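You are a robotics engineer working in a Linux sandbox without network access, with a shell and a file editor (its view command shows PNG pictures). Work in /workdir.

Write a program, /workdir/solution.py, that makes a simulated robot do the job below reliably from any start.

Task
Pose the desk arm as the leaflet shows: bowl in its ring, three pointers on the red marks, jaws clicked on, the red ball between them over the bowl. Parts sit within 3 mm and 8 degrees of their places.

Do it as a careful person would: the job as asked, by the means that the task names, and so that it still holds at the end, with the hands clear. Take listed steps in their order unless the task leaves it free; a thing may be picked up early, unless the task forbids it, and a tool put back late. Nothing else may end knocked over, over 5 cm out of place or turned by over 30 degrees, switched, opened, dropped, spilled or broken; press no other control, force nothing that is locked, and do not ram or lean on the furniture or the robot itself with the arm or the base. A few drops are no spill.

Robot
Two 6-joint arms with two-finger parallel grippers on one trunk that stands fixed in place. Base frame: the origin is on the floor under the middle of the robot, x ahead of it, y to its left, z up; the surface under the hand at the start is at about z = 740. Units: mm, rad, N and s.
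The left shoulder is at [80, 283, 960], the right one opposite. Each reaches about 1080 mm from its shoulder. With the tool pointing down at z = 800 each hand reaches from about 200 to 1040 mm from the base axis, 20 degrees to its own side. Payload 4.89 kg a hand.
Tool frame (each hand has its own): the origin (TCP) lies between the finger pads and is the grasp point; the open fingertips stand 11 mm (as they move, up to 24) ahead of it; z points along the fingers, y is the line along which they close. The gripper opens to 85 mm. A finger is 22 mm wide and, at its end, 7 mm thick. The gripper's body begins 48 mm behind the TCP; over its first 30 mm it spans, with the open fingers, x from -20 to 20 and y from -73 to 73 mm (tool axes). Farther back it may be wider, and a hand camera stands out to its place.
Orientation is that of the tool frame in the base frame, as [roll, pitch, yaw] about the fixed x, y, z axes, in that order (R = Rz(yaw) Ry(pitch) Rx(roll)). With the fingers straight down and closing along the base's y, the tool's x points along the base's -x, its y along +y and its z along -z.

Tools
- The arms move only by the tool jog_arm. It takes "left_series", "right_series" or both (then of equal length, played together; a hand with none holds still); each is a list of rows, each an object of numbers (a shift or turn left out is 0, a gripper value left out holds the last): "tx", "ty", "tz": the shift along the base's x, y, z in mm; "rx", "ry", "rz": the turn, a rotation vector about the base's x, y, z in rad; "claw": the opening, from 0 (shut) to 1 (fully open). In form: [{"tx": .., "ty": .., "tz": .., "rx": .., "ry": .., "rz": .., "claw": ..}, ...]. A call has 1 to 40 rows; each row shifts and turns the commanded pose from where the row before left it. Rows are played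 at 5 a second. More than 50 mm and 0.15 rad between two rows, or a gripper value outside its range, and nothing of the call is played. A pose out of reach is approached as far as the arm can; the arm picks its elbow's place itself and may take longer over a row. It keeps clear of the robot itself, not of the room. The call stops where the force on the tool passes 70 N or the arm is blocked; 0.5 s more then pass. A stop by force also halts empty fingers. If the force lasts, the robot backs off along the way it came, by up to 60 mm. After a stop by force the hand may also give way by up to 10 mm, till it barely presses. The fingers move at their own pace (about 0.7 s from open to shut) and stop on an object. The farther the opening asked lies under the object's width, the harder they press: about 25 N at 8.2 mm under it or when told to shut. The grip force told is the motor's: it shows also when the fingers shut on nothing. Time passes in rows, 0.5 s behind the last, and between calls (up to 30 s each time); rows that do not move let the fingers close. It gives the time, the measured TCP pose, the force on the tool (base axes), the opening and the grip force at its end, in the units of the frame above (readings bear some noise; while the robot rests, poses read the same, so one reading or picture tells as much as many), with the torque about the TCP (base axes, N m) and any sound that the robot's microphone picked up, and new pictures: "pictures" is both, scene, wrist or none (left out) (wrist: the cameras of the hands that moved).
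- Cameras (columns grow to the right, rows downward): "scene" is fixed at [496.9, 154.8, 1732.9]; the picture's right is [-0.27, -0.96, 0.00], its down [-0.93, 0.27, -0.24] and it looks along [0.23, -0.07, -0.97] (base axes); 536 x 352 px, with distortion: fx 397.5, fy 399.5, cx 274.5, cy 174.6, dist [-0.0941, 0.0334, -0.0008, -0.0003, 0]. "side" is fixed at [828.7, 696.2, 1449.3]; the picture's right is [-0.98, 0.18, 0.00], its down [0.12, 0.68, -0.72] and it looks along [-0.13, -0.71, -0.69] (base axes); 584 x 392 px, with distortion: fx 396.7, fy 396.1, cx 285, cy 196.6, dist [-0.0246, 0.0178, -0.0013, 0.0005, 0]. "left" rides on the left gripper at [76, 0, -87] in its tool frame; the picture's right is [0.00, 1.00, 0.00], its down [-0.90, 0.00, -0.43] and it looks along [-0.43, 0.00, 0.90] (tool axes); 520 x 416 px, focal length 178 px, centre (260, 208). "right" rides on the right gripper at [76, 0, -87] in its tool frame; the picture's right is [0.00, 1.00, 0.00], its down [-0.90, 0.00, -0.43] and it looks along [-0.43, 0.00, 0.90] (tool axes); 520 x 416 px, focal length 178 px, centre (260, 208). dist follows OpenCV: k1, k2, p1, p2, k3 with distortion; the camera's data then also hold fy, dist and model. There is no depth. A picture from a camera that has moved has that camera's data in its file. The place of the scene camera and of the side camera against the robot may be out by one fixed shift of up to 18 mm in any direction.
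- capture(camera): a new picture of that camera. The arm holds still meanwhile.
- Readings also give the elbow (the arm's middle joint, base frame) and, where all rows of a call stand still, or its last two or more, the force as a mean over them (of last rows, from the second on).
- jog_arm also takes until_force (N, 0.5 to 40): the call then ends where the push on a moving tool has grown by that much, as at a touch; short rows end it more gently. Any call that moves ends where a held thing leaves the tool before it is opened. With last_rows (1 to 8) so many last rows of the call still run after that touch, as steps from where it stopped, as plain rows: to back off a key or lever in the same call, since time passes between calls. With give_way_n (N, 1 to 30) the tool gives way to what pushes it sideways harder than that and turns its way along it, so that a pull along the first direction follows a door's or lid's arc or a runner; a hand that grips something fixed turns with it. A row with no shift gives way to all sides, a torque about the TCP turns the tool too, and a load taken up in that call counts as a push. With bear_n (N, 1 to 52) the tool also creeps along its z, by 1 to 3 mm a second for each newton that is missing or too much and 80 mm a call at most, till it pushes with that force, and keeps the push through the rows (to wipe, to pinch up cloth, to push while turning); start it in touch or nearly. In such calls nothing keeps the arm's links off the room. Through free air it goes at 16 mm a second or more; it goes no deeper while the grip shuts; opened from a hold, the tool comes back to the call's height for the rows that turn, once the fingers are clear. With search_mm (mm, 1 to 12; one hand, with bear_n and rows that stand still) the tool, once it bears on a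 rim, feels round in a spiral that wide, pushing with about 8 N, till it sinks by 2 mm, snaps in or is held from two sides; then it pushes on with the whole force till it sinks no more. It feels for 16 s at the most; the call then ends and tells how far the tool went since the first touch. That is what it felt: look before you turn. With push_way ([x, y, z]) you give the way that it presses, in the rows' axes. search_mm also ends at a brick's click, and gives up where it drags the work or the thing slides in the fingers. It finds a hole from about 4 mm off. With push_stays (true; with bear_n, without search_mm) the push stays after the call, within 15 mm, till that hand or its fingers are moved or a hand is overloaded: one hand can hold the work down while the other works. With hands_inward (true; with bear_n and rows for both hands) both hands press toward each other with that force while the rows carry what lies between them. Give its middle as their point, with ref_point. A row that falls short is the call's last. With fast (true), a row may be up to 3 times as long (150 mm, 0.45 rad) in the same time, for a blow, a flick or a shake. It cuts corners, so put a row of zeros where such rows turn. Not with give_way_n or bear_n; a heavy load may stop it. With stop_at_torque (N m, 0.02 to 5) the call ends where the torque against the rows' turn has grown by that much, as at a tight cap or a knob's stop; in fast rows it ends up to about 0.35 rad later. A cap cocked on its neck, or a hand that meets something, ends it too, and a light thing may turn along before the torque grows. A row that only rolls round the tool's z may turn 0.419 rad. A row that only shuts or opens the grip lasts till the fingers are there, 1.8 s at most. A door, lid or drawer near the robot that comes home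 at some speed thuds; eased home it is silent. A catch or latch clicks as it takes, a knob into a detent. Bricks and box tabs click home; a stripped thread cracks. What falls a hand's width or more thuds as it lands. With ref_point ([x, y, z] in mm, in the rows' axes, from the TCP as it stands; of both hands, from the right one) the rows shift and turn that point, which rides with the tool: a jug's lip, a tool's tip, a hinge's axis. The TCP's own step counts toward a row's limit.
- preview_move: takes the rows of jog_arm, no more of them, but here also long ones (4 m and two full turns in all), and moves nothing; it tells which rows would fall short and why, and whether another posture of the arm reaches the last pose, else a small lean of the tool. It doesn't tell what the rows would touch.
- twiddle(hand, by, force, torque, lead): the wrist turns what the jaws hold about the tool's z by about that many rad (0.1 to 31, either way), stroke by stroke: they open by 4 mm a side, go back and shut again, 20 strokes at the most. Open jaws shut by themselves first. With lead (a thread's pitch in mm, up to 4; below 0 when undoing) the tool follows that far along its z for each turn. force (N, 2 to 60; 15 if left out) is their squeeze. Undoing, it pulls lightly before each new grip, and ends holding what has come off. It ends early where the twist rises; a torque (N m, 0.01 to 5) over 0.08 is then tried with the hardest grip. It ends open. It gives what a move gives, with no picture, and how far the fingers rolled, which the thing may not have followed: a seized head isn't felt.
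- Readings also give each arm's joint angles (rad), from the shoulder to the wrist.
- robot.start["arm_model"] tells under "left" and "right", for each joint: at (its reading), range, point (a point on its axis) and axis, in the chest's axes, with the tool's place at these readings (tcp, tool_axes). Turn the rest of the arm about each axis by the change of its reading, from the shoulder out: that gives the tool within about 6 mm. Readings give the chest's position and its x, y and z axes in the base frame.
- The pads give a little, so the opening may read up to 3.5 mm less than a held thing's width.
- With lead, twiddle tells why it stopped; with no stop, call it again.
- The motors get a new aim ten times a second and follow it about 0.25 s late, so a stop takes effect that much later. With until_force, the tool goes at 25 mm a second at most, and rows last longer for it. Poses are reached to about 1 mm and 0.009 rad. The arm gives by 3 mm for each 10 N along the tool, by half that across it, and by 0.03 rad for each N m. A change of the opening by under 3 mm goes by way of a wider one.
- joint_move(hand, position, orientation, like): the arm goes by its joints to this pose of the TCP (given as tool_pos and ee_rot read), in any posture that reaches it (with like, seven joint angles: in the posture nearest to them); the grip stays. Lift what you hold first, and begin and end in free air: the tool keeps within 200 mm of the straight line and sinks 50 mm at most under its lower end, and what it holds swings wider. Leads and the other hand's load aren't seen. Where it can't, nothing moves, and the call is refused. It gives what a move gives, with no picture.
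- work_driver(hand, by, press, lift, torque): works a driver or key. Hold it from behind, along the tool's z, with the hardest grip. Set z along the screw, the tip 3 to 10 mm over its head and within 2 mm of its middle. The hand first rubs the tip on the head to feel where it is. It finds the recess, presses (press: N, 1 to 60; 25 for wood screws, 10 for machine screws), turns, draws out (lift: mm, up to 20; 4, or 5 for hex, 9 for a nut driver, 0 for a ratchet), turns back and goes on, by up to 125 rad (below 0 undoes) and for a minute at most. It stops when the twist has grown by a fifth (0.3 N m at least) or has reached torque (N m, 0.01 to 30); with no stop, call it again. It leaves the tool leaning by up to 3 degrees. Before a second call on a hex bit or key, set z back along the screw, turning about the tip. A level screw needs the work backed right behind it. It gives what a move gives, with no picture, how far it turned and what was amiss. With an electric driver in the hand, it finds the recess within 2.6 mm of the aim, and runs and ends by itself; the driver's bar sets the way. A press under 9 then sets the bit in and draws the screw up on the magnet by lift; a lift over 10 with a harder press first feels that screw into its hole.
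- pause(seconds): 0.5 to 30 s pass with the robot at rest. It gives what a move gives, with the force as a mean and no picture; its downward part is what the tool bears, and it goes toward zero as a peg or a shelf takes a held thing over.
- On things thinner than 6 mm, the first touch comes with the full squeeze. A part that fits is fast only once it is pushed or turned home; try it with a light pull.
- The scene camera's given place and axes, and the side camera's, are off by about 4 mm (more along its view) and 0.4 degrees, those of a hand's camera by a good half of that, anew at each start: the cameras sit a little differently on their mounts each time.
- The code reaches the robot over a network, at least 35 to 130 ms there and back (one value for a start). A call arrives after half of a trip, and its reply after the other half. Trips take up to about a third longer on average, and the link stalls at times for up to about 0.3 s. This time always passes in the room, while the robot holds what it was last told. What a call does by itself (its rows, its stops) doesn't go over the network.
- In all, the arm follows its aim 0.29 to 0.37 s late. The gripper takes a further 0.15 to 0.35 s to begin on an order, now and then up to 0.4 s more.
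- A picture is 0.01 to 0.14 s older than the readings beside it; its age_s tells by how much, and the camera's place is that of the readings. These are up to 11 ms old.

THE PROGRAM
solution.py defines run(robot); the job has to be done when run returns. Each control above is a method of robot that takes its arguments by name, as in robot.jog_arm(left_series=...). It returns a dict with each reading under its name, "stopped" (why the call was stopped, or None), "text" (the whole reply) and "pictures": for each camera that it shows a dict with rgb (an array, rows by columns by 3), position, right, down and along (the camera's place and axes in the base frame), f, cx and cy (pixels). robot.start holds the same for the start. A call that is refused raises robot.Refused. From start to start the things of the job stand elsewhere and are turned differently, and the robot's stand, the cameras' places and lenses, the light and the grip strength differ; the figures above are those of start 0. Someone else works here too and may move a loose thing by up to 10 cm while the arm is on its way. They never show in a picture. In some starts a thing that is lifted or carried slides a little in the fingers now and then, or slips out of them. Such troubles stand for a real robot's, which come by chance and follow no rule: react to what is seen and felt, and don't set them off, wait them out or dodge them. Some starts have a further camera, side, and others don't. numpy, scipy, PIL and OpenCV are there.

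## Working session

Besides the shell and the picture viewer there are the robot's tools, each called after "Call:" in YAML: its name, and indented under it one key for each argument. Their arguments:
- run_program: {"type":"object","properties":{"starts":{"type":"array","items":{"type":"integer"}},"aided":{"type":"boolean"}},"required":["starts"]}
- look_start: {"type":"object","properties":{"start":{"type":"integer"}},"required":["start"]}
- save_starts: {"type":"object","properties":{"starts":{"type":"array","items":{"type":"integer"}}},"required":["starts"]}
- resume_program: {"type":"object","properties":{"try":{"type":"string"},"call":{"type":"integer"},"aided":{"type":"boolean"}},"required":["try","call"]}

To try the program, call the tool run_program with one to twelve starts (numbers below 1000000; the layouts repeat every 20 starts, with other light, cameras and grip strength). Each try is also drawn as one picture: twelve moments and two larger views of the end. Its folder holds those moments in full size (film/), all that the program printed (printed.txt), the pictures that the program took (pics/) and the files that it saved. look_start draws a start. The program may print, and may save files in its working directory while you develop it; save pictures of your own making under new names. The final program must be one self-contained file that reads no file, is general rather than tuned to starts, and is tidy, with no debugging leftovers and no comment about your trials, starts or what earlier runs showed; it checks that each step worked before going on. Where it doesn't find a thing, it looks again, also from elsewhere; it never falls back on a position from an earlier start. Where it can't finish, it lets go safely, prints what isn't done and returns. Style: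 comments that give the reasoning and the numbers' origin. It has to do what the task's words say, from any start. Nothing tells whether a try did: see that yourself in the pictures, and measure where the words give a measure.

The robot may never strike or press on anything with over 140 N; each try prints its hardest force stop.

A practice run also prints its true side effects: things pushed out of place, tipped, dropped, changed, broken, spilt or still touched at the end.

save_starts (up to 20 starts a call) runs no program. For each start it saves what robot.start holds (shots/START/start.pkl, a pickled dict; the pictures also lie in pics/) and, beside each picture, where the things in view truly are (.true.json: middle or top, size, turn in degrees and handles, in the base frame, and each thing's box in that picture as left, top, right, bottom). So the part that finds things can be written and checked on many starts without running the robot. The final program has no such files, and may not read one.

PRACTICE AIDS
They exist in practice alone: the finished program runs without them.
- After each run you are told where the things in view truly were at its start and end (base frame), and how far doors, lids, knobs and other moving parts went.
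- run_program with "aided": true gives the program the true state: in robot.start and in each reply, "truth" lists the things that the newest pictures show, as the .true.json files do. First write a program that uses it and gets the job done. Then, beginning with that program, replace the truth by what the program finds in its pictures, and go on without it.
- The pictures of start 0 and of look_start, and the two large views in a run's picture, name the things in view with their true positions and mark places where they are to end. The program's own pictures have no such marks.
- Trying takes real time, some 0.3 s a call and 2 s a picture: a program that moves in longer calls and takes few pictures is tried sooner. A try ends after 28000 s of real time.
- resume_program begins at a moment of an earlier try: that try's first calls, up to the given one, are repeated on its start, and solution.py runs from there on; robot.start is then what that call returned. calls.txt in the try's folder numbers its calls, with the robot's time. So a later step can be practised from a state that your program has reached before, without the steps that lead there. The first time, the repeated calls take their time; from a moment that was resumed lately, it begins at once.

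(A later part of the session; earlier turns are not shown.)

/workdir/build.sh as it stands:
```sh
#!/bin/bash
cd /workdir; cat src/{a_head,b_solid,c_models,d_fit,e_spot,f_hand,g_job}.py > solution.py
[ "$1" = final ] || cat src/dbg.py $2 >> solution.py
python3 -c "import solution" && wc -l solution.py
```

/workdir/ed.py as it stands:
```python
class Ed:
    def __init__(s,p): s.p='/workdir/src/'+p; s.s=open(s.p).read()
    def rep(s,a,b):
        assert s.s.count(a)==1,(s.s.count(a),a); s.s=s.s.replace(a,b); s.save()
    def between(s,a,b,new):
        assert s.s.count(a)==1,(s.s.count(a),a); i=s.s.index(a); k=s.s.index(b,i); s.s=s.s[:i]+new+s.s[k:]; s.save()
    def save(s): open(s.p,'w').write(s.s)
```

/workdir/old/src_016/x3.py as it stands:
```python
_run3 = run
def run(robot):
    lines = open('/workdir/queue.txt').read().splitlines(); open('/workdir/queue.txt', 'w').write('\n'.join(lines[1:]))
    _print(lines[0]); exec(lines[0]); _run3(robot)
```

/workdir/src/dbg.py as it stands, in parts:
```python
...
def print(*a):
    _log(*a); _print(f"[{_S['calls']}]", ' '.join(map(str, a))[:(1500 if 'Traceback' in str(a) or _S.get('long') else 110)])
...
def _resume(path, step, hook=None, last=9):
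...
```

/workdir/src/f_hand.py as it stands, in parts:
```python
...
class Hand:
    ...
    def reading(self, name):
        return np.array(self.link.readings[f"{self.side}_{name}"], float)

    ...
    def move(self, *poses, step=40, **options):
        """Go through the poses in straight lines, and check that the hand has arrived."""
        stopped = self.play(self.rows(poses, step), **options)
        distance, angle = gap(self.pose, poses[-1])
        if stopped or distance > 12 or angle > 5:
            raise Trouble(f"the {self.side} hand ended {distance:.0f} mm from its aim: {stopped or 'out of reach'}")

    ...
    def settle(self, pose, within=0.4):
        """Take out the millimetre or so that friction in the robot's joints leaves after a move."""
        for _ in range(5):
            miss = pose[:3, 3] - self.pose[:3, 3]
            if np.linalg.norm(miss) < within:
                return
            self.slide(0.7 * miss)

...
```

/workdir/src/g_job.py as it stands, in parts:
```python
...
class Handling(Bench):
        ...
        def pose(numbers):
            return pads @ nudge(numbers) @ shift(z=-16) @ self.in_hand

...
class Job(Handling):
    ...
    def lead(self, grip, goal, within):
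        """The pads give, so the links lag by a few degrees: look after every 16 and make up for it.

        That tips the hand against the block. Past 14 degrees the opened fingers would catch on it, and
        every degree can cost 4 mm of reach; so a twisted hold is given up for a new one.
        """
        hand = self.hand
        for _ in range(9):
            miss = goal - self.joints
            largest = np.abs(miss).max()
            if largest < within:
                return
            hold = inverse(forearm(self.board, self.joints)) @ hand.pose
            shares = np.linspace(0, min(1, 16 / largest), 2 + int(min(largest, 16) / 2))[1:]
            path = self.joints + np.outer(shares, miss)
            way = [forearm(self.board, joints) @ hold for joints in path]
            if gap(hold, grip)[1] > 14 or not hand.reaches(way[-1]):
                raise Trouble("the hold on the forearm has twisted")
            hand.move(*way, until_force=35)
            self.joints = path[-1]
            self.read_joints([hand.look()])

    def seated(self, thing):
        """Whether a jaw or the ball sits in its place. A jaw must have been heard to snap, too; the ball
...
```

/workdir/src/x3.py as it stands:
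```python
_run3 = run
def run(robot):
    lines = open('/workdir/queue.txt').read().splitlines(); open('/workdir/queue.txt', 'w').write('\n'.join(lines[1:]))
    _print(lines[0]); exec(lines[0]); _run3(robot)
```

Call:
run_program:
  starts: [513,514,515,516,517,518,519,521,520,522,523,524]
  aided: true

```text
start 513: the program ran to its end; ended at 655 s after 384 calls; force stops 0; side effects: none; picture: runs/066_start513/film.png
truly, at the start (base frame, mm): target bowl middle [644.0, -292.0, 778.0], turned -140.0 degrees; red trial ball middle [815.0, 255.0, 758.0], turned 90.0 degrees; orange jaw middle [541.0, 183.0, 748.0], turned 113.0 degrees; white jaw middle [678.0, 226.0, 748.0], turned 151.0 degrees; arm turntable middle [714.0, -105.0, 794.0], turned to -30.0 degrees (shut -60.0, open 75.0); upper arm link middle [751.0, -41.0, 810.0], turned to -0.0 degrees (shut -5.0, open 100.0); green trial ball middle [815.0, 305.0, 758.0], turned 90.0 degrees; yellow trial ball middle [815.0, 205.0, 758.0], turned 90.0 degrees; forearm link middle [792.0, 29.0, 809.0], turned to 0.0 degrees (shut -20.0, open 90.0); green bus lead middle [703.0, 550.0, 743.0]; green bus plug middle [804.0, 524.0, 747.0], turned -90.0 degrees; leaflet middle [987.0, 202.0, 873.0], turned -97.0 degrees
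truly, at the end (base frame, mm): target bowl middle [664.0, 88.0, 786.0], turned -141.0 degrees; red trial ball middle [664.0, 87.0, 890.0], turned 105.0 degrees; orange jaw middle [652.0, 65.0, 882.0], turned 135.0 degrees; white jaw middle [686.0, 73.0, 882.0], turned 135.0 degrees
truly, parts that move: arm turntable turns from -60 (shut) to 75 (open) degrees: -30 at the start, -30.1 to 15.4 on the way, 14.8 at the end; upper arm link turns from -5 (shut) to 100 (open) degrees: -0 at the start, -0 to 45.4 on the way, 45.1 at the end; forearm link turns from -20 (shut) to 90 (open) degrees: 0 at the start, -1.3 to 45.6 on the way, 45 at the end
[384] real 484 cpu 52 pics 78

start 514: the program ran to its end; ended at 677 s after 401 calls; force stops 0; side effects: none; picture: runs/066_start514/film.png
truly, at the start (base frame, mm): target bowl middle [733.0, -291.0, 778.0], turned -9.0 degrees; red trial ball middle [715.0, 205.0, 758.0], turned 90.0 degrees; orange jaw middle [447.0, 129.0, 748.0], turned 104.0 degrees; white jaw middle [584.0, 174.0, 748.0], turned 120.0 degrees; arm turntable middle [614.0, -155.0, 794.0], turned to -30.0 degrees (shut -60.0, open 75.0); upper arm link middle [651.0, -91.0, 810.0], turned to -0.0 degrees (shut -5.0, open 100.0); green trial ball middle [715.0, 255.0, 758.0], turned 90.0 degrees; yellow trial ball middle [715.0, 155.0, 758.0], turned 90.0 degrees; forearm link middle [692.0, -21.0, 809.0], turned to 0.0 degrees (shut -20.0, open 90.0); leaflet middle [905.0, 154.0, 873.0], turned -83.0 degrees; green bus plug middle [704.0, 474.0, 747.0], turned -90.0 degrees; green bus lead middle [603.0, 500.0, 743.0]; green bus plug middle [704.0, 526.0, 747.0], turned -90.0 degrees
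truly, at the end (base frame, mm): target bowl middle [563.0, 37.0, 786.0], turned -12.0 degrees; red trial ball middle [564.0, 37.0, 889.0], turned 105.0 degrees; orange jaw middle [552.0, 14.0, 882.0], turned 134.0 degrees; white jaw middle [585.0, 23.0, 882.0], turned 135.0 degrees; green bus lead middle [603.0, 500.0, 743.0]; white bus lead middle [603.0, 630.0, 743.0]
truly, parts that move: arm turntable turns from -60 (shut) to 75 (open) degrees: -30 at the start, -30.1 to 15.6 on the way, 15 at the end; upper arm link turns from -5 (shut) to 100 (open) degrees: -0 at the start, -0 to 45.3 on the way, 45.2 at the end; forearm link turns from -20 (shut) to 90 (open) degrees: 0 at the start, -1.7 to 45.5 on the way, 45.4 at the end
[401] real 526 cpu 57 pics 84

start 515: the program ran to its end; ended at 741 s after 442 calls; force stops 0; side effects: none; picture: runs/066_start515/film.png
truly, at the start (base frame, mm): target bowl middle [743.0, -293.0, 778.0], turned -30.0 degrees; red trial ball middle [865.0, 305.0, 758.0], turned 90.0 degrees; orange jaw middle [671.0, 283.0, 748.0], turned 120.0 degrees; white jaw middle [768.0, 295.0, 748.0], turned 135.0 degrees; arm turntable middle [764.0, -55.0, 794.0], turned to -30.0 degrees (shut -60.0, open 75.0); upper arm link middle [801.0, 9.0, 810.0], turned to -0.0 degrees (shut -5.0, open 100.0); forearm link middle [842.0, 79.0, 809.0], turned to 0.0 degrees (shut -20.0, open 90.0)
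truly, at the end (base frame, mm): target bowl middle [714.0, 136.0, 786.0], turned -39.0 degrees; red trial ball middle [713.0, 137.0, 889.0], turned 106.0 degrees; orange jaw middle [701.0, 114.0, 881.0], turned 135.0 degrees; white jaw middle [735.0, 123.0, 881.0], turned 135.0 degrees
truly, parts that move: arm turntable turns from -60 (shut) to 75 (open) degrees: -30 at the start, -30.4 to 15.8 on the way, 15.1 at the end; upper arm link turns from -5 (shut) to 100 (open) degrees: -0 at the start, -0 to 45.2 on the way, 45.1 at the end; forearm link turns from -20 (shut) to 90 (open) degrees: 0 at the start, -0.7 to 45.4 on the way, 45.3 at the end
[65] Trouble: the right hand ended 303 mm from its aim: stopped in row 6 (right hand): the held thing left the tool
[442] real 575 cpu 58 pics 89

start 516: the program ran to its end; ended at 569 s after 339 calls; force stops 0; side effects: none; picture: runs/066_start516/film.png
truly, at the start (base frame, mm): target bowl middle [590.0, -205.0, 778.0], turned 80.0 degrees; red trial ball middle [815.0, 305.0, 758.0], turned 90.0 degrees; orange jaw middle [536.0, 218.0, 748.0], turned 90.0 degrees; white jaw middle [730.0, 271.0, 748.0], turned 132.0 degrees; arm turntable middle [714.0, -55.0, 794.0], turned to -30.0 degrees (shut -60.0, open 75.0); upper arm link middle [751.0, 9.0, 810.0], turned to -0.0 degrees (shut -5.0, open 100.0); green bus lead middle [703.0, 600.0, 743.0]; green trial ball middle [815.0, 355.0, 758.0], turned 90.0 degrees; green bus plug middle [804.0, 574.0, 747.0], turned -90.0 degrees; forearm link middle [792.0, 79.0, 809.0], turned to 0.0 degrees (shut -20.0, open 90.0); green bus plug middle [804.0, 626.0, 747.0], turned -90.0 degrees; yellow trial ball middle [815.0, 255.0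, 758.0], turned 90.0 degrees
truly, at the end (base frame, mm): target bowl middle [664.0, 139.0, 786.0], turned 81.0 degrees; red trial ball middle [664.0, 138.0, 889.0], turned 105.0 degrees; orange jaw middle [651.0, 115.0, 881.0], turned 135.0 degrees; white jaw middle [685.0, 123.0, 881.0], turned 135.0 degrees
truly, parts that move: arm turntable turns from -60 (shut) to 75 (open) degrees: -30 at the start, -30.2 to 15.2 on the way, 15 at the end; upper arm link turns from -5 (shut) to 100 (open) degrees: -0 at the start, -0.1 to 44.6 on the way, 44.6 at the end; forearm link turns from -20 (shut) to 90 (open) degrees: 0 at the start, -2.1 to 44.8 on the way, 44.5 at the end
[339] real 451 cpu 50 pics 73

start 517: the program ran to its end; ended at 979 s after 573 calls; force stops 0; side effects: none; picture: runs/066_start517/film.png
truly, at the start (base frame, mm): target bowl middle [833.0, -326.0, 778.0], turned -110.0 degrees; red trial ball middle [915.0, 205.0, 758.0], turned 90.0 degrees; orange jaw middle [773.0, 174.0, 748.0], turned 100.0 degrees; white jaw middle [831.0, 186.0, 748.0], turned 109.0 degrees; arm turntable middle [814.0, -155.0, 794.0], turned to -30.0 degrees (shut -60.0, open 75.0); upper arm link middle [851.0, -91.0, 810.0], turned to -0.0 degrees (shut -5.0, open 100.0); green bus lead middle [803.0, 500.0, 743.0]; green trial ball middle [915.0, 255.0, 758.0], turned 90.0 degrees
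truly, at the end (base frame, mm): target bowl middle [765.0, 37.0, 786.0], turned -111.0 degrees; red trial ball middle [765.0, 37.0, 890.0], turned 104.0 degrees; orange jaw middle [753.0, 14.0, 882.0], turned 135.0 degrees; white jaw middle [787.0, 22.0, 882.0], turned 135.0 degrees
truly, parts that move: arm turntable turns from -60 (shut) to 75 (open) degrees: -30 at the start, -30.3 to 15.2 on the way, 14.6 at the end; upper arm link turns from -5 (shut) to 100 (open) degrees: -0 at the start, -0.1 to 46 on the way, 45.4 at the end; forearm link turns from -20 (shut) to 90 (open) degrees: 0 at the start, -1.4 to 45.9 on the way, 45.5 at the end
[135] Trouble: the hold on the forearm has twisted
[164] Trouble: the hold on the forearm has twisted
[196] Trouble: the hold on the forearm has twisted
[320] Trouble: the orange jaw does not sit right in the fingers
[573] real 808 cpu 155 pics 107

start 518: the program ran to its end; ended at 823 s after 472 calls; force stops 0; side effects: none; picture: runs/066_start518/film.png
truly, at the start (base frame, mm): target bowl middle [635.0, -312.0, 778.0], turned 85.0 degrees; red trial ball middle [815.0, 205.0, 758.0], turned 90.0 degrees; orange jaw middle [645.0, 185.0, 748.0], turned 142.0 degrees; white jaw middle [736.0, 178.0, 748.0], turned 131.0 degrees; arm turntable middle [714.0, -154.0, 794.0], turned to -30.0 degrees (shut -60.0, open 75.0); upper arm link middle [751.0, -91.0, 810.0], turned to -0.0 degrees (shut -5.0, open 100.0); green bus lead middle [703.0, 501.0, 743.0]; forearm link middle [792.0, -21.0, 809.0], turned to 0.0 degrees (shut -20.0, open 90.0); green trial ball middle [815.0, 255.0, 758.0], turned 90.0 degrees; green bus plug middle [804.0, 474.0, 747.0], turned -90.0 degrees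; yellow trial ball middle [815.0, 155.0, 758.0], turned 90.0 degrees
truly, at the end (base frame, mm): target bowl middle [665.0, 37.0, 786.0], turned 89.0 degrees; red trial ball middle [663.0, 37.0, 889.0], turned 105.0 degrees; orange jaw middle [651.0, 15.0, 881.0], turned 135.0 degrees; white jaw middle [685.0, 23.0, 881.0], turned 135.0 degrees
truly, parts that move: arm turntable turns from -60 (shut) to 75 (open) degrees: -30 at the start, -30.2 to 15.4 on the way, 15.1 at the end; upper arm link turns from -5 (shut) to 100 (open) degrees: -0 at the start, -0.1 to 45.5 on the way, 44.8 at the end; forearm link turns from -20 (shut) to 90 (open) degrees: 0 at the start, -1.7 to 45.4 on the way, 45 at the end
[161] Trouble: the hold on the forearm has twisted
[472] real 651 cpu 98 pics 98

start 519: the program ran to its end; ended at 698 s after 447 calls; force stops 0; side effects: none; picture: runs/066_start519/film.png
truly, at the start (base frame, mm): target bowl middle [817.0, -335.0, 778.0], turned 128.0 degrees; red trial ball middle [915.0, 255.0, 758.0], turned 90.0 degrees; orange jaw middle [753.0, 250.0, 748.0], turned 128.0 degrees; white jaw middle [847.0, 221.0, 748.0], turned 130.0 degrees; arm turntable middle [814.0, -105.0, 794.0], turned to -30.0 degrees (shut -60.0, open 75.0); upper arm link middle [851.0, -41.0, 810.0], turned to -0.0 degrees (shut -5.0, open 100.0)
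truly, at the end (base frame, mm): target bowl middle [765.0, 87.0, 786.0], turned 117.0 degrees; red trial ball middle [764.0, 87.0, 890.0], turned 105.0 degrees; orange jaw middle [752.0, 64.0, 883.0], turned 134.0 degrees; white jaw middle [786.0, 72.0, 883.0], turned 135.0 degrees
truly, parts that move: arm turntable turns from -60 (shut) to 75 (open) degrees: -30 at the start, -30.2 to 16.1 on the way, 14.8 at the end; upper arm link turns from -5 (shut) to 100 (open) degrees: -0 at the start, -0 to 45.4 on the way, 45.3 at the end; forearm link turns from -20 (shut) to 90 (open) degrees: 0 at the start, -1.3 to 46.2 on the way, 45 at the end
[66] Trouble: the right hand ended 36 mm from its aim: stopped in row 16 (right hand): the held thing left the tool
[213] Trouble: the left hand ended 1 mm from its aim: stopped in row 8 (left hand): the held thing left the tool; th
[447] real 552 cpu 63 pics 86

start 521: the program ran to its end; ended at 707 s after 458 calls; force stops 0; side effects: none; picture: runs/066_start521/film.png
truly, at the start (base frame, mm): target bowl middle [813.0, -353.0, 778.0], turned 159.0 degrees; red trial ball middle [915.0, 205.0, 758.0], turned 90.0 degrees; orange jaw middle [722.0, 201.0, 748.0], turned 109.0 degrees; white jaw middle [846.0, 199.0, 748.0], turned 137.0 degrees; arm turntable middle [814.0, -154.0, 794.0], turned to -30.0 degrees (shut -60.0, open 75.0); upper arm link middle [851.0, -91.0, 810.0], turned to -0.0 degrees (shut -5.0, open 100.0); green bus lead middle [803.0, 501.0, 743.0]; forearm link middle [892.0, -21.0, 809.0], turned to 0.0 degrees (shut -20.0, open 90.0); green trial ball middle [915.0, 255.0, 758.0], turned 90.0 degrees
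truly, at the end (base frame, mm): target bowl middle [764.0, 39.0, 786.0], turned 159.0 degrees; red trial ball middle [763.0, 37.0, 889.0], turned 105.0 degrees; orange jaw middle [751.0, 15.0, 881.0], turned 135.0 degrees; white jaw middle [785.0, 23.0, 881.0], turned 135.0 degrees
truly, parts that move: arm turntable turns from -60 (shut) to 75 (open) degrees: -30 at the start, -30.5 to 15.2 on the way, 15 at the end; upper arm link turns from -5 (shut) to 100 (open) degrees: -0 at the start, -0.1 to 45.5 on the way, 44.9 at the end; forearm link turns from -20 (shut) to 90 (open) degrees: 0 at the start, -2.3 to 45.5 on the way, 45.1 at the end
[458] real 530 cpu 60 pics 87

start 520: the program ran to its end; ended at 665 s after 402 calls; force stops 0; side effects: none; picture: runs/066_start520/film.png
truly, at the start (base frame, mm): target bowl middle [839.0, -170.0, 778.0], turned 149.0 degrees; red trial ball middle [865.0, 305.0, 758.0], turned 90.0 degrees; orange jaw middle [722.0, 279.0, 748.0], turned 89.0 degrees; white jaw middle [804.0, 280.0, 748.0], turned 107.0 degrees; arm turntable middle [764.0, -55.0, 794.0], turned to -30.0 degrees (shut -60.0, open 75.0); upper arm link middle [801.0, 9.0, 810.0], turned to -0.0 degrees (shut -5.0, open 100.0); yellow trial ball middle [865.0, 255.0, 758.0], turned 90.0 degrees; green trial ball middle [865.0, 355.0, 758.0], turned 90.0 degrees
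truly, at the end (base frame, mm): target bowl middle [714.0, 138.0, 786.0], turned 147.0 degrees; red trial ball middle [714.0, 137.0, 890.0], turned 105.0 degrees; orange jaw middle [702.0, 114.0, 882.0], turned 134.0 degrees; white jaw middle [736.0, 123.0, 882.0], turned 135.0 degrees
truly, parts that move: arm turntable turns from -60 (shut) to 75 (open) degrees: -30 at the start, -30.3 to 15.5 on the way, 14.9 at the end; upper arm link turns from -5 (shut) to 100 (open) degrees: -0 at the start, -0 to 45.2 on the way, 45.2 at the end; forearm link turns from -20 (shut) to 90 (open) degrees: 0 at the start, -1.2 to 45.2 on the way, 45 at the end
[402] real 530 cpu 54 pics 80

start 522: the program ran to its end; ended at 622 s after 397 calls; force stops 0; side effects: none; picture: runs/066_start522/film.png
truly, at the start (base frame, mm): target bowl middle [745.0, -269.0, 778.0], turned 94.0 degrees; red trial ball middle [915.0, 305.0, 758.0], turned 90.0 degrees; orange jaw middle [637.0, 216.0, 748.0], turned 111.0 degrees; white jaw middle [837.0, 308.0, 748.0], turned 104.0 degrees; arm turntable middle [814.0, -55.0, 794.0], turned to -30.0 degrees (shut -60.0, open 75.0); upper arm link middle [851.0, 9.0, 810.0], turned to -0.0 degrees (shut -5.0, open 100.0); yellow trial ball middle [915.0, 255.0, 758.0], turned 90.0 degrees; forearm link middle [892.0, 79.0, 809.0], turned to 0.0 degrees (shut -20.0, open 90.0); green trial ball middle [915.0, 355.0, 758.0], turned 90.0 degrees
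truly, at the end (base frame, mm): target bowl middle [762.0, 138.0, 786.0], turned 93.0 degrees; red trial ball middle [763.0, 138.0, 888.0], turned 105.0 degrees; orange jaw middle [751.0, 115.0, 881.0], turned 135.0 degrees; white jaw middle [785.0, 123.0, 881.0], turned 135.0 degrees
truly, parts that move: arm turntable turns from -60 (shut) to 75 (open) degrees: -30 at the start, -30.3 to 15.3 on the way, 15 at the end; upper arm link turns from -5 (shut) to 100 (open) degrees: -0 at the start, -0 to 45.1 on the way, 44.4 at the end; forearm link turns from -20 (shut) to 90 (open) degrees: 0 at the start, -1.3 to 45.5 on the way, 44.7 at the end
[397] real 483 cpu 52 pics 74

start 523: the program ran to its end; ended at 611 s after 363 calls; force stops 0; side effects: none; picture: runs/066_start523/film.png
truly, at the start (base frame, mm): target bowl middle [841.0, -268.0, 778.0], turned 21.0 degrees; red trial ball middle [865.0, 255.0, 758.0], turned 90.0 degrees; orange jaw middle [605.0, 205.0, 748.0], turned 143.0 degrees; white jaw middle [791.0, 236.0, 748.0], turned -108.0 degrees; arm turntable middle [764.0, -105.0, 794.0], turned to -30.0 degrees (shut -60.0, open 75.0); upper arm link middle [801.0, -41.0, 810.0], turned to -0.0 degrees (shut -5.0, open 100.0); green bus lead middle [753.0, 550.0, 743.0]; forearm link middle [842.0, 29.0, 809.0], turned to 0.0 degrees (shut -20.0, open 90.0); green trial ball middle [865.0, 305.0, 758.0], turned 90.0 degrees; green bus plug middle [854.0, 524.0, 747.0], turned -90.0 degrees; green bus plug middle [854.0, 576.0, 747.0], turned -90.0 degrees; yellow trial ball middle [865.0, 205.0, 758.0], turned 90.0 degrees; white bus lead middle [753.0, 680.0, 743.0]
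truly, at the end (base frame, mm): target bowl middle [714.0, 88.0, 786.0], turned 19.0 degrees; red trial ball middle [714.0, 87.0, 890.0], turned 105.0 degrees; orange jaw middle [702.0, 64.0, 883.0], turned 135.0 degrees; white jaw middle [736.0, 72.0, 883.0], turned 135.0 degrees
truly, parts that move: arm turntable turns from -60 (shut) to 75 (open) degrees: -30 at the start, -30.4 to 15.1 on the way, 15 at the end; upper arm link turns from -5 (shut) to 100 (open) degrees: -0 at the start, -0 to 45.3 on the way, 45.3 at the end; forearm link turns from -20 (shut) to 90 (open) degrees: 0 at the start, -1.7 to 45.5 on the way, 45.1 at the end
[363] real 467 cpu 51 pics 73

start 524: the program ran to its end; ended at 701 s after 431 calls; force stops 0; side effects: none; picture: runs/066_start524/film.png
truly, at the start (base frame, mm): target bowl middle [687.0, -308.0, 778.0], turned 62.0 degrees; red trial ball middle [815.0, 205.0, 758.0], turned 90.0 degrees; orange jaw middle [634.0, 174.0, 748.0], turned 106.0 degrees; white jaw middle [744.0, 190.0, 748.0], turned 126.0 degrees; arm turntable middle [714.0, -155.0, 794.0], turned to -30.0 degrees (shut -60.0, open 75.0); green bus lead middle [703.0, 500.0, 743.0]; upper arm link middle [751.0, -91.0, 810.0], turned to -0.0 degrees (shut -5.0, open 100.0); green trial ball middle [815.0, 255.0, 758.0], turned 90.0 degrees; green bus plug middle [804.0, 474.0, 747.0], turned -90.0 degrees; green bus plug middle [804.0, 526.0, 747.0], turned -90.0 degrees; yellow trial ball middle [815.0, 155.0, 758.0], turned 90.0 degrees; white bus lead middle [703.0, 630.0, 743.0]; forearm link middle [792.0, -21.0, 809.0], turned to 0.0 degrees (shut -20.0, open 90.0); white bus plug middle [804.0, 604.0, 747.0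], turned -90.0 degrees
truly, at the end (base frame, mm): target bowl middle [664.0, 38.0, 786.0], turned 63.0 degrees; red trial ball middle [664.0, 37.0, 888.0], turned 104.0 degrees; orange jaw middle [652.0, 15.0, 881.0], turned 135.0 degrees; white jaw middle [686.0, 23.0, 881.0], turned 135.0 degrees
truly, parts that move: arm turntable turns from -60 (shut) to 75 (open) degrees: -30 at the start, -30 to 15.6 on the way, 14.8 at the end; upper arm link turns from -5 (shut) to 100 (open) degrees: -0 at the start, -0 to 46.3 on the way, 44.9 at the end; forearm link turns from -20 (shut) to 90 (open) degrees: 0 at the start, -1.7 to 45.6 on the way, 45.5 at the end
[431] real 529 cpu 56 pics 88
```

```bash
cd /workdir; for n in 517 518; do python3 t37.py runs/066_start$n | head -32 | cut -c1-90; grep -E "Trouble|STATE pose" runs/066_start$n/log.txt | cut -c1-80 | tr '\n' ';'; echo; done
```

```text
22 right [-30.1  14.6  -1.1] [53.5  2.1 20.1] [840.9  -0.4  11.9]
23 right [-30.3  30.   -1.3] [53.3  2.2 20.5] [780.3  -0.2  11.6]
24 right [-29.9  44.7  -1.4] [53.7  2.1 20.7] [725.    1.1  11.4]
25 right [-30.1  44.7  10.6] [54.6  2.1 20.2] [778.7   4.4  11.4]
26 right [-30.3  44.3  23.6] [55.7  2.1 21.1] [838.4   6.8  11.6]
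27 right [-29.9  40.2  27. ] [58.3  2.4 23.1] [896.   14.2  11.8]
30 right [-28.7  39.7  31.8] [55.1  1.8 21.4] [879.9   5.4  12.1]
31 right [-28.6  40.3  33.4] [57.3  2.2 23.2] [906.8  11.8  12.1]
34 right [-28.2  41.4  37. ] [54.5  2.  20. ] [882.2   3.2  12. ]
35 right [-27.8  41.9  37.8] [55.6  1.9 21.4] [895.    6.8  12.2]
36 right [-27.8  42.9  39.6] [56.4  2.2 22. ] [908.8  10.   12. ]
39 right [-12.1  44.7  41.8] [53.6  2.3 19.1] [842.7   0.2  11.9]
40 right [ 4.  44.4 42.5] [53.9  2.6 19.1] [812.    0.7  11.8]
41 right [15.1 44.3 43.9] [53.9  2.9 19.2] [788.5   1.3  11.9]
42 right [15.2 44.2 44.1] [53.8  3.  19.3] [788.9   1.3  11.8]
43 right [15.1 44.3 44.2] [53.9  3.  19. ] [789.9   1.6  11.7]
44 right [14.9 44.3 44.4] [53.9  3.  19.3] [790.8   1.9  11.7]
45 right [14.8 44.4 44.5] [54.   3.  19.6] [791.7   1.9  11.6]
46 right [14.8 44.8 44.6] [54.   2.9 19.3] [791.3   2.2  11.7]
47 right [15.  45.  44.7] [54.   2.8 19.4] [791.2   2.6  11.7]
50 right [14.9 45.1 44.9] [53.4  0.5 18.4] [837.8  -0.    0.1]
86 right [15.1 44.5 45.8] [52.  -0.3 15. ] [838.6  -1.1  -0.2]
87 right [15.  45.3 45.6] [51.7 -0.4 15.3] [837.8  -1.5  -0.2]
88 right [14.6 45.4 45.5] [51.6 -0.2 16.1] [838.1  -1.8  -0.2]
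runs/066_start517 [ 814.6 -154.5] max reach [908.8  10.   12. ] pitch range -0.0 14.0
[105 t179] STATE pose_arm ;[135 t231] Trouble: the hold on the forearm has twisted;[146 t255] STATE pose_arm ;[164 t292] Trouble: the hold on the forearm has twisted;[175 t315] STATE pose_arm ;[196 t360] Trouble: the hold on the forearm has twisted;[207 t388] STATE pose_arm ;[257 t450] STATE pose_arm ;[320 t561] Trouble: the orange jaw does not sit right in the fingers;[456 t794] STATE pose_arm ;
22 right [-29.9  14.8  -1.3] [53.5  0.2 18.3] [780.1  -0.1   0. ]
23 right [-29.8  30.4  -1.5] [53.1  0.4 18.5] [716.9  -0.1  -0.1]
24 right [-30.2  44.   -1.7] [53.   0.2 19. ] [662.1   0.1  -0.2]
25 right [-30.   44.1  10.7] [54.   0.3 18.3] [714.6   2.6  -0.2]
26 right [-30.1  44.1  24.5] [54.6  0.1 19.3] [774.    4.6  -0.1]
27 right [-30.   43.4  37.2] [55.4  0.2 19.6] [832.9   6.7  -0.3]
28 right [-30.   43.1  39.5] [56.4  0.2 20.3] [855.3  10.1  -0.4]
29 right [-29.6  43.1  41.4] [57.   0.2 20.9] [867.9  11.9  -0.3]
30 right [-13.4  43.7  42.8] [56.7  0.3 21.1] [840.3  11.9  -0.2]
31 right [ 3.1 43.8 43.1] [56.5  0.6 21. ] [802.3  12.   -0.2]
32 right [15.4 43.9 43.5] [56.6  1.2 21. ] [768.9  12.5  -0. ]
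33 right [15.4 44.  43.7] [56.6  1.3 21.1] [769.4  12.5  -0.1]
34 right [15.  44.3 43.8] [56.7  0.8 21. ] [772.   12.8  -0.4]
35 right [14.9 44.6 44. ] [56.9  1.  21.1] [772.7  13.4  -0.3]
36 right [14.9 45.  44.2] [57.2  1.  21.8] [773.4  14.1  -0.3]
37 right [14.9 45.2 44.4] [57.5  1.1 21.7] [773.8  14.6  -0.3]
40 right [15.1 44.9 44.6] [52.7 -0.1 17.5] [752.7  -0.    0.3]
69 right [15.4 44.3 45.2] [51.8 -0.4 15.3] [751.9  -0.9   0.3]
70 right [14.8 44.6 45.2] [51.6 -0.4 15.7] [752.1  -1.6   0.2]
89 right [14.9 44.4 45.3] [51.2 -0.3 16.2] [753.6  -1.    0. ]
90 right [14.9 44.5 45.2] [50.9 -0.5 16.6] [753.   -1.5   0. ]
91 right [15.1 44.8 45.1] [50.8 -0.4 17.2] [751.5  -1.9   0.1]
runs/066_start518 [ 714.2 -153.8] max reach [867.9  11.9  -0.3] pitch range -0.0 13.0
[101 t186] STATE pose_arm ;[161 t281] Trouble: the hold on the forearm has twisted;[169 t295] STATE pose_arm ;[318 t550] STATE pose_arm ;[419 t726] STATE pose_arm ;
```

```bash
cd /workdir; cp -r src old/src_017; python3 - <<'E'
from ed import Ed
e=Ed('g_job.py')
e.rep('''            hand.move(*way, until_force=35)
''','''            hand.move(*way, until_force=35)
            print(hand.pose[:3, 3] - way[-1][:3, 3], hand.reading("force"), hand.reading("moment"))
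            hand.settle(way[-1], 0.8)
            print("  ", hand.pose[:3, 3] - way[-1][:3, 3], hand.reading("force"), hand.reading("moment"))
''')
E
cat > queue.txt <<'E'
_resume('066_start517/s105.pkl', 2, last=3)
_resume('066_start518/s101.pkl', 2, last=3)
E
./build.sh dev src/x3.py
```

```text
1525 solution.py
```

Call:
resume_program:
  try: "066_start517"
  call: 105
  aided: true

```text
start 517: the program ran to its end; ended at 444 s after 183 calls; force stops 0; side effects: none; picture: runs/067_start517/film.png
truly, at the start (base frame, mm): target bowl middle [833.0, -326.0, 778.0], turned -110.0 degrees; red trial ball middle [915.0, 205.0, 758.0], turned 90.0 degrees; orange jaw middle [773.0, 174.0, 748.0], turned 100.0 degrees; white jaw middle [831.0, 186.0, 748.0], turned 109.0 degrees; arm turntable middle [814.0, -155.0, 794.0], turned to -30.0 degrees (shut -60.0, open 75.0); upper arm link middle [851.0, -91.0, 810.0], turned to -0.0 degrees (shut -5.0, open 100.0); green bus lead middle [803.0, 500.0, 743.0]; green trial ball middle [915.0, 255.0, 758.0], turned 90.0 degrees
truly, at the end (base frame, mm): target bowl middle [765.0, 38.0, 786.0], turned -110.0 degrees; red trial ball middle [915.0, 205.0, 758.0], turned 90.0 degrees; orange jaw middle [773.0, 174.0, 748.0], turned 100.0 degrees; white jaw middle [831.0, 186.0, 748.0], turned 109.0 degrees
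truly, parts that move: arm turntable turns from -60 (shut) to 75 (open) degrees: -30 at the start, -30.5 to 15.9 on the way, 14.7 at the end; upper arm link turns from -5 (shut) to 100 (open) degrees: -0 at the start, -0.1 to 47.5 on the way, 45.2 at the end; forearm link turns from -20 (shut) to 90 (open) degrees: 0 at the start, -1 to 49.5 on the way, 45.3 at the end
-9.2] [ 0.17 -0.08 -0.05]
[23] [-0.41 -0.69  1.1 ] [ -3.5  -4.6 -13.6] [ 0.01 -0.05 -0.02]
[28]    [-0.11 -0.69  1.  ] [ -5.1 -10.8  -4.4] [-0.23  0.27  0.  ]
[31] [ 0.24  3.52 -3.08] [ 1.6 -2.7 -8.7] [-0.13  0.01  0.12]
[35]    [-0.36 -0.18 -0.18] [ -3.7  -0.1 -13.8] [ 0.26  0.03 -0.13]
[38] [ 0.23 -2.11  2.22] [ -3.6  -5.6 -10.3] [ 0.65  0.09 -0.17]
[43]    [ 0.23 -0.11  0.62] [-5.3 -8.  -6. ] [ 0.    0.14 -0.21]
[46] [ 0.3   1.45 -0.87] [-4.6 -7.6 -6.1] [ 0.38 -0.15 -0.2 ]
[51]    [ 0.    0.75 -0.07] [-2.   4.2 -9. ] [ 0.46 -0.22 -0.2 ]
[54] [0.74 0.04 6.27] [ 2.1  5.5 -0.5] [ 0.68 -0.14 -0.3 ]
[59]    [0.24 2.34 0.07] [ 9.6 19.9  6.3] [ 0.52 -0.25 -0.08]
[62] [-0.15  0.76 -0.79] [11.7 23.5  5.6] [ 0.65 -0.3  -0.07]
[63]    [-0.45  0.46 -0.39] [11.9 21.3  4.4] [ 0.66 -0.34 -0.09]
[66] [-0.62 -0.62 -1.1 ] [ 7.4 22.4  4.5] [ 0.67 -0.16  0.16]
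[71]    [ 0.28 -1.32 -1.2 ] [ 0.3 12.   1.7] [ 0.39 -0.06 -0.1 ]
[74] [-0.44 -1.07 -0.02] [ 2.2 11.  -2.6] [ 0.31 -0.02  0.13]
[79]    [ 0.26 -0.77 -0.72] [-0.5 -0.1  2.2] [ 0.14  0.06 -0.04]
[82] [-0.15 -1.62 -1.98] [1.1 0.1 1. ] [-0.24 -0.08 -0.04]
[87]    [ 0.45 -1.52 -1.88] [  3.6 -12.3  -9.5] [ 0.05  0.06 -0.06]
[90] [ 0.64 -0.35  0.22] [  3.5 -12.1  -8.6] [-0.37  0.06 -0.04]
[90]    [ 0.64 -0.35  0.22] [  3.5 -12.1  -8.6] [-0.37  0.06 -0.04]
[93] [ 0.3  -1.38  0.44] [  3.1 -14.6  -6.8] [-0.44  0.   -0.04]
[97]    [ 0.3  -0.08 -0.26] [  6.  -22.4  -6.8] [-0.62  0.08 -0.02]
[100] [ 0.02  0.03 -0.28] [  7.5 -20.4  -9.1] [-0.48 -0.11  0.05]
[100]    [ 0.02  0.03 -0.28] [  7.5 -20.4  -9.1] [-0.48 -0.11  0.05]
[103] [-0.21 -0.03 -0.12] [  8.6 -21.4 -10.3] [-0.37 -0.25  0.08]
[103]    [-0.21 -0.03 -0.12] [  8.6 -21.4 -10.3] [-0.37 -0.25  0.08]
[129] [-0.2   1.02  0.03] [-2.5 -1.  -0.4] [ 0.36  0.2  -0.12]
[134]    [-0.4   0.72  0.03] [-3.2  8.3  1.3] [ 0.29 -0.02 -0.06]
[137] [-0.4   0.66  0.06] [-3.8 10.9  0.8] [ 0.47  0.23 -0.06]
[137]    [-0.4   0.66  0.06] [-3.8 10.9  0.8] [ 0.47  0.23 -0.06]
[140] [-0.06  0.77  0.38] [-4.8 13.3  0.5] [ 0.62  0.28 -0.09]
[145]    [0.14 0.37 0.78] [-4.6 18.3  3. ] [ 0.41  0.09 -0.11]
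[148] [0.4  0.33 0.01] [-5.5 17.5  3. ] [ 0.66  0.02 -0.13]
[148]    [0.4  0.33 0.01] [-5.5 17.5  3. ] [ 0.66  0.02 -0.13]
[151] [0.1  0.02 0.07] [-4.6 16.   2.1] [ 0.65  0.02 -0.3 ]
[151]    [0.1  0.02 0.07] [-4.6 16.   2.1] [ 0.65  0.02 -0.3 ]
[172] [ 0.11 -0.34  0.53] [ 0.3 -4.   1.6] [-0.01  0.23 -0.08]
[172]    [ 0.11 -0.34  0.53] [ 0.3 -4.   1.6] [-0.01  0.23 -0.08]
[183] real 282 cpu 31 pics 26
```

Call:
resume_program:
  try: "066_start518"
  call: 101
  aided: true

```text
start 518: the program ran to its end; ended at 414 s after 157 calls; force stops 0; side effects: none; picture: runs/068_start518/film.png
truly, at the start (base frame, mm): target bowl middle [635.0, -312.0, 778.0], turned 85.0 degrees; red trial ball middle [815.0, 205.0, 758.0], turned 90.0 degrees; orange jaw middle [645.0, 185.0, 748.0], turned 142.0 degrees; white jaw middle [736.0, 178.0, 748.0], turned 131.0 degrees; arm turntable middle [714.0, -154.0, 794.0], turned to -30.0 degrees (shut -60.0, open 75.0); upper arm link middle [751.0, -91.0, 810.0], turned to -0.0 degrees (shut -5.0, open 100.0); green bus lead middle [703.0, 501.0, 743.0]; forearm link middle [792.0, -21.0, 809.0], turned to 0.0 degrees (shut -20.0, open 90.0); green trial ball middle [815.0, 255.0, 758.0], turned 90.0 degrees; green bus plug middle [804.0, 474.0, 747.0], turned -90.0 degrees; yellow trial ball middle [815.0, 155.0, 758.0], turned 90.0 degrees
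truly, at the end (base frame, mm): target bowl middle [664.0, 36.0, 786.0], turned 87.0 degrees; red trial ball middle [815.0, 205.0, 758.0], turned 90.0 degrees; orange jaw middle [645.0, 185.0, 748.0], turned 142.0 degrees; white jaw middle [736.0, 178.0, 748.0], turned 131.0 degrees
truly, parts that move: arm turntable turns from -60 (shut) to 75 (open) degrees: -30 at the start, -30.3 to 15.4 on the way, 15 at the end; upper arm link turns from -5 (shut) to 100 (open) degrees: -0 at the start, -0.1 to 46.6 on the way, 44.9 at the end; forearm link turns from -20 (shut) to 90 (open) degrees: 0 at the start, -1.8 to 48.9 on the way, 44.6 at the end
_resume('066_start518/s101.pkl', 2, last=3)
[18] [-0.38  0.69 -2.84] [-0.4 -0.2 -6.9] [ 0.07 -0.31  0.27]
[21]    [ 0.22 -0.61 -0.04] [ -4.   -4.2 -10.9] [ 0.24 -0.27  0.03]
[24] [-0.38 -0.7   1.34] [ -2.8  -4.6 -16.7] [ 0.34 -0.24  0.11]
[29]    [-0.08 -0.6   1.34] [-6.  -8.7 -7. ] [-0.18  0.08 -0.24]
[32] [ 1.23  2.87 -3.77] [ -2.   -0.8 -11.8] [-0.11 -0.19 -0.17]
[35]    [-0.47 -0.23 -0.37] [ -2.1  -2.9 -16.6] [ 0.37 -0.23  0.  ]
[38] [ 0.16 -1.36  2.42] [ -4.3  -9.  -13.9] [ 0.49 -0.14  0.01]
[43]    [0.26 0.44 0.72] [-3.3 -9.1 -5.8] [-0.11  0.07  0.04]
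[46] [-0.01  1.74 -0.67] [-1.9 -5.2 -4.6] [ 0.32 -0.29  0.  ]
[51]    [0.19 0.54 0.43] [ 2.8 10.2 -3.2] [ 0.32 -0.31 -0.17]
[54] [0.76 0.07 4.78] [ 5.3 12.1  4.4] [ 0.68 -0.15 -0.29]
[59]    [ 0.16  1.37 -0.12] [ 9.8 21.2  9. ] [ 0.49 -0.24 -0.01]
[62] [ 0.36  1.2  -1.84] [12.8 23.9  7.3] [ 0.64 -0.28 -0.06]
[64]    [ 0.26 -0.1  -0.54] [10.5 22.9  5.8] [ 0.65 -0.47 -0.17]
[67] [-1.53 -0.14 -1.39] [ 9.3 21.3  2. ] [ 0.73 -0.33  0.29]
[72]    [-0.13 -1.64 -0.29] [ 4.4 13.5 -1.3] [ 0.61 -0.09 -0.12]
[75] [ 0.15 -0.86 -0.27] [-0.1  8.7  0. ] [ 0.14 -0.16 -0.11]
[80]    [ 0.05 -0.96 -0.17] [-1.1  0.3  0. ] [ 0.19  0.19 -0.15]
[83] [ 0.28 -2.02  0.08] [ 1.2 -3.9 -0.9] [-0.1  -0.27 -0.08]
[88]    [ 0.28 -0.92 -1.32] [  1.3 -13.5  -4.5] [-0.14  0.09 -0.13]
[91] [ 0.08 -0.44 -0.93] [  3.5 -14.8  -5.9] [-0.44 -0.07  0.04]
[92]    [ 0.18 -0.44 -0.53] [  5.3 -14.7  -7.8] [-0.3  -0.11  0.06]
[95] [ 0.02 -0.05 -0.29] [  2.2 -15.9  -5.4] [-0.5  -0.1  -0.09]
[95]    [ 0.02 -0.05 -0.29] [  2.2 -15.9  -5.4] [-0.5  -0.1  -0.09]
[98] [-0.2  -0.33  0.2 ] [  4.3 -15.5  -6.9] [-0.47 -0.22 -0.12]
[98]    [-0.2  -0.33  0.2 ] [  4.3 -15.5  -6.9] [-0.47 -0.22 -0.12]
[101] [-0.35 -0.39  0.19] [  5.4 -14.5  -5.5] [-0.61 -0.01  0.07]
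[101]    [-0.35 -0.39  0.19] [  5.4 -14.5  -5.5] [-0.61 -0.01  0.07]
[127] [ 0.2   0.86 -0.44] [ 0.8 -4.1 -0.2] [0.4  0.15 0.13]
[132]    [-0.4   0.36  0.86] [ 0.1  5.8 -1.4] [0.42 0.05 0.07]
[135] [ 0.19 -0.03  1.  ] [-2.6  4.2 -0.4] [ 0.55  0.25 -0.06]
[137]    [0.29 0.27 0.6 ] [-1.9  3.7  1.7] [ 0.36  0.08 -0.04]
[140] [0.42 0.46 0.21] [0.5 3.6 1.1] [0.37 0.31 0.03]
[140]    [0.42 0.46 0.21] [0.5 3.6 1.1] [0.37 0.31 0.03]
[143] [-0.96  0.18 -0.61] [-1.2  5.2 -0.6] [ 0.41  0.2  -0.04]
[146]    [ 0.04  0.28 -0.41] [-4.6  6.8  0.3] [ 0.47 -0.13 -0.28]
[157] real 272 cpu 32 pics 22
```

```bash
cd /workdir && ls src old && diff -r old/src_017 src; cat build.sh
```

```text
old:
b_solid0.py
c_tmp.py
d_fit0.py
e1.py
e2.py
e3.py
e4.py
e5.py
e6.py
final_1.py
lib0.py
src_010
src_011
src_012
src_013
src_014
src_015
src_016
src_017

src:
a_head.py
b_solid.py
c_models.py
d_fit.py
dbg.py
e_spot.py
f_hand.py
g_job.py
x1.py
x2.py
x3.py
x4.py
diff -r old/src_017/g_job.py src/g_job.py
616a617,619
>             print(hand.pose[:3, 3] - way[-1][:3, 3], hand.reading("force"), hand.reading("moment"))
>             hand.settle(way[-1], 0.8)
>             print("  ", hand.pose[:3, 3] - way[-1][:3, 3], hand.reading("force"), hand.reading("moment"))
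#!/bin/bash
cd /workdir; cat src/{a_head,b_solid,c_models,d_fit,e_spot,f_hand,g_job}.py > solution.py
[ "$1" = final ] || cat src/dbg.py $2 >> solution.py
python3 -c "import solution" && wc -l solution.py
```

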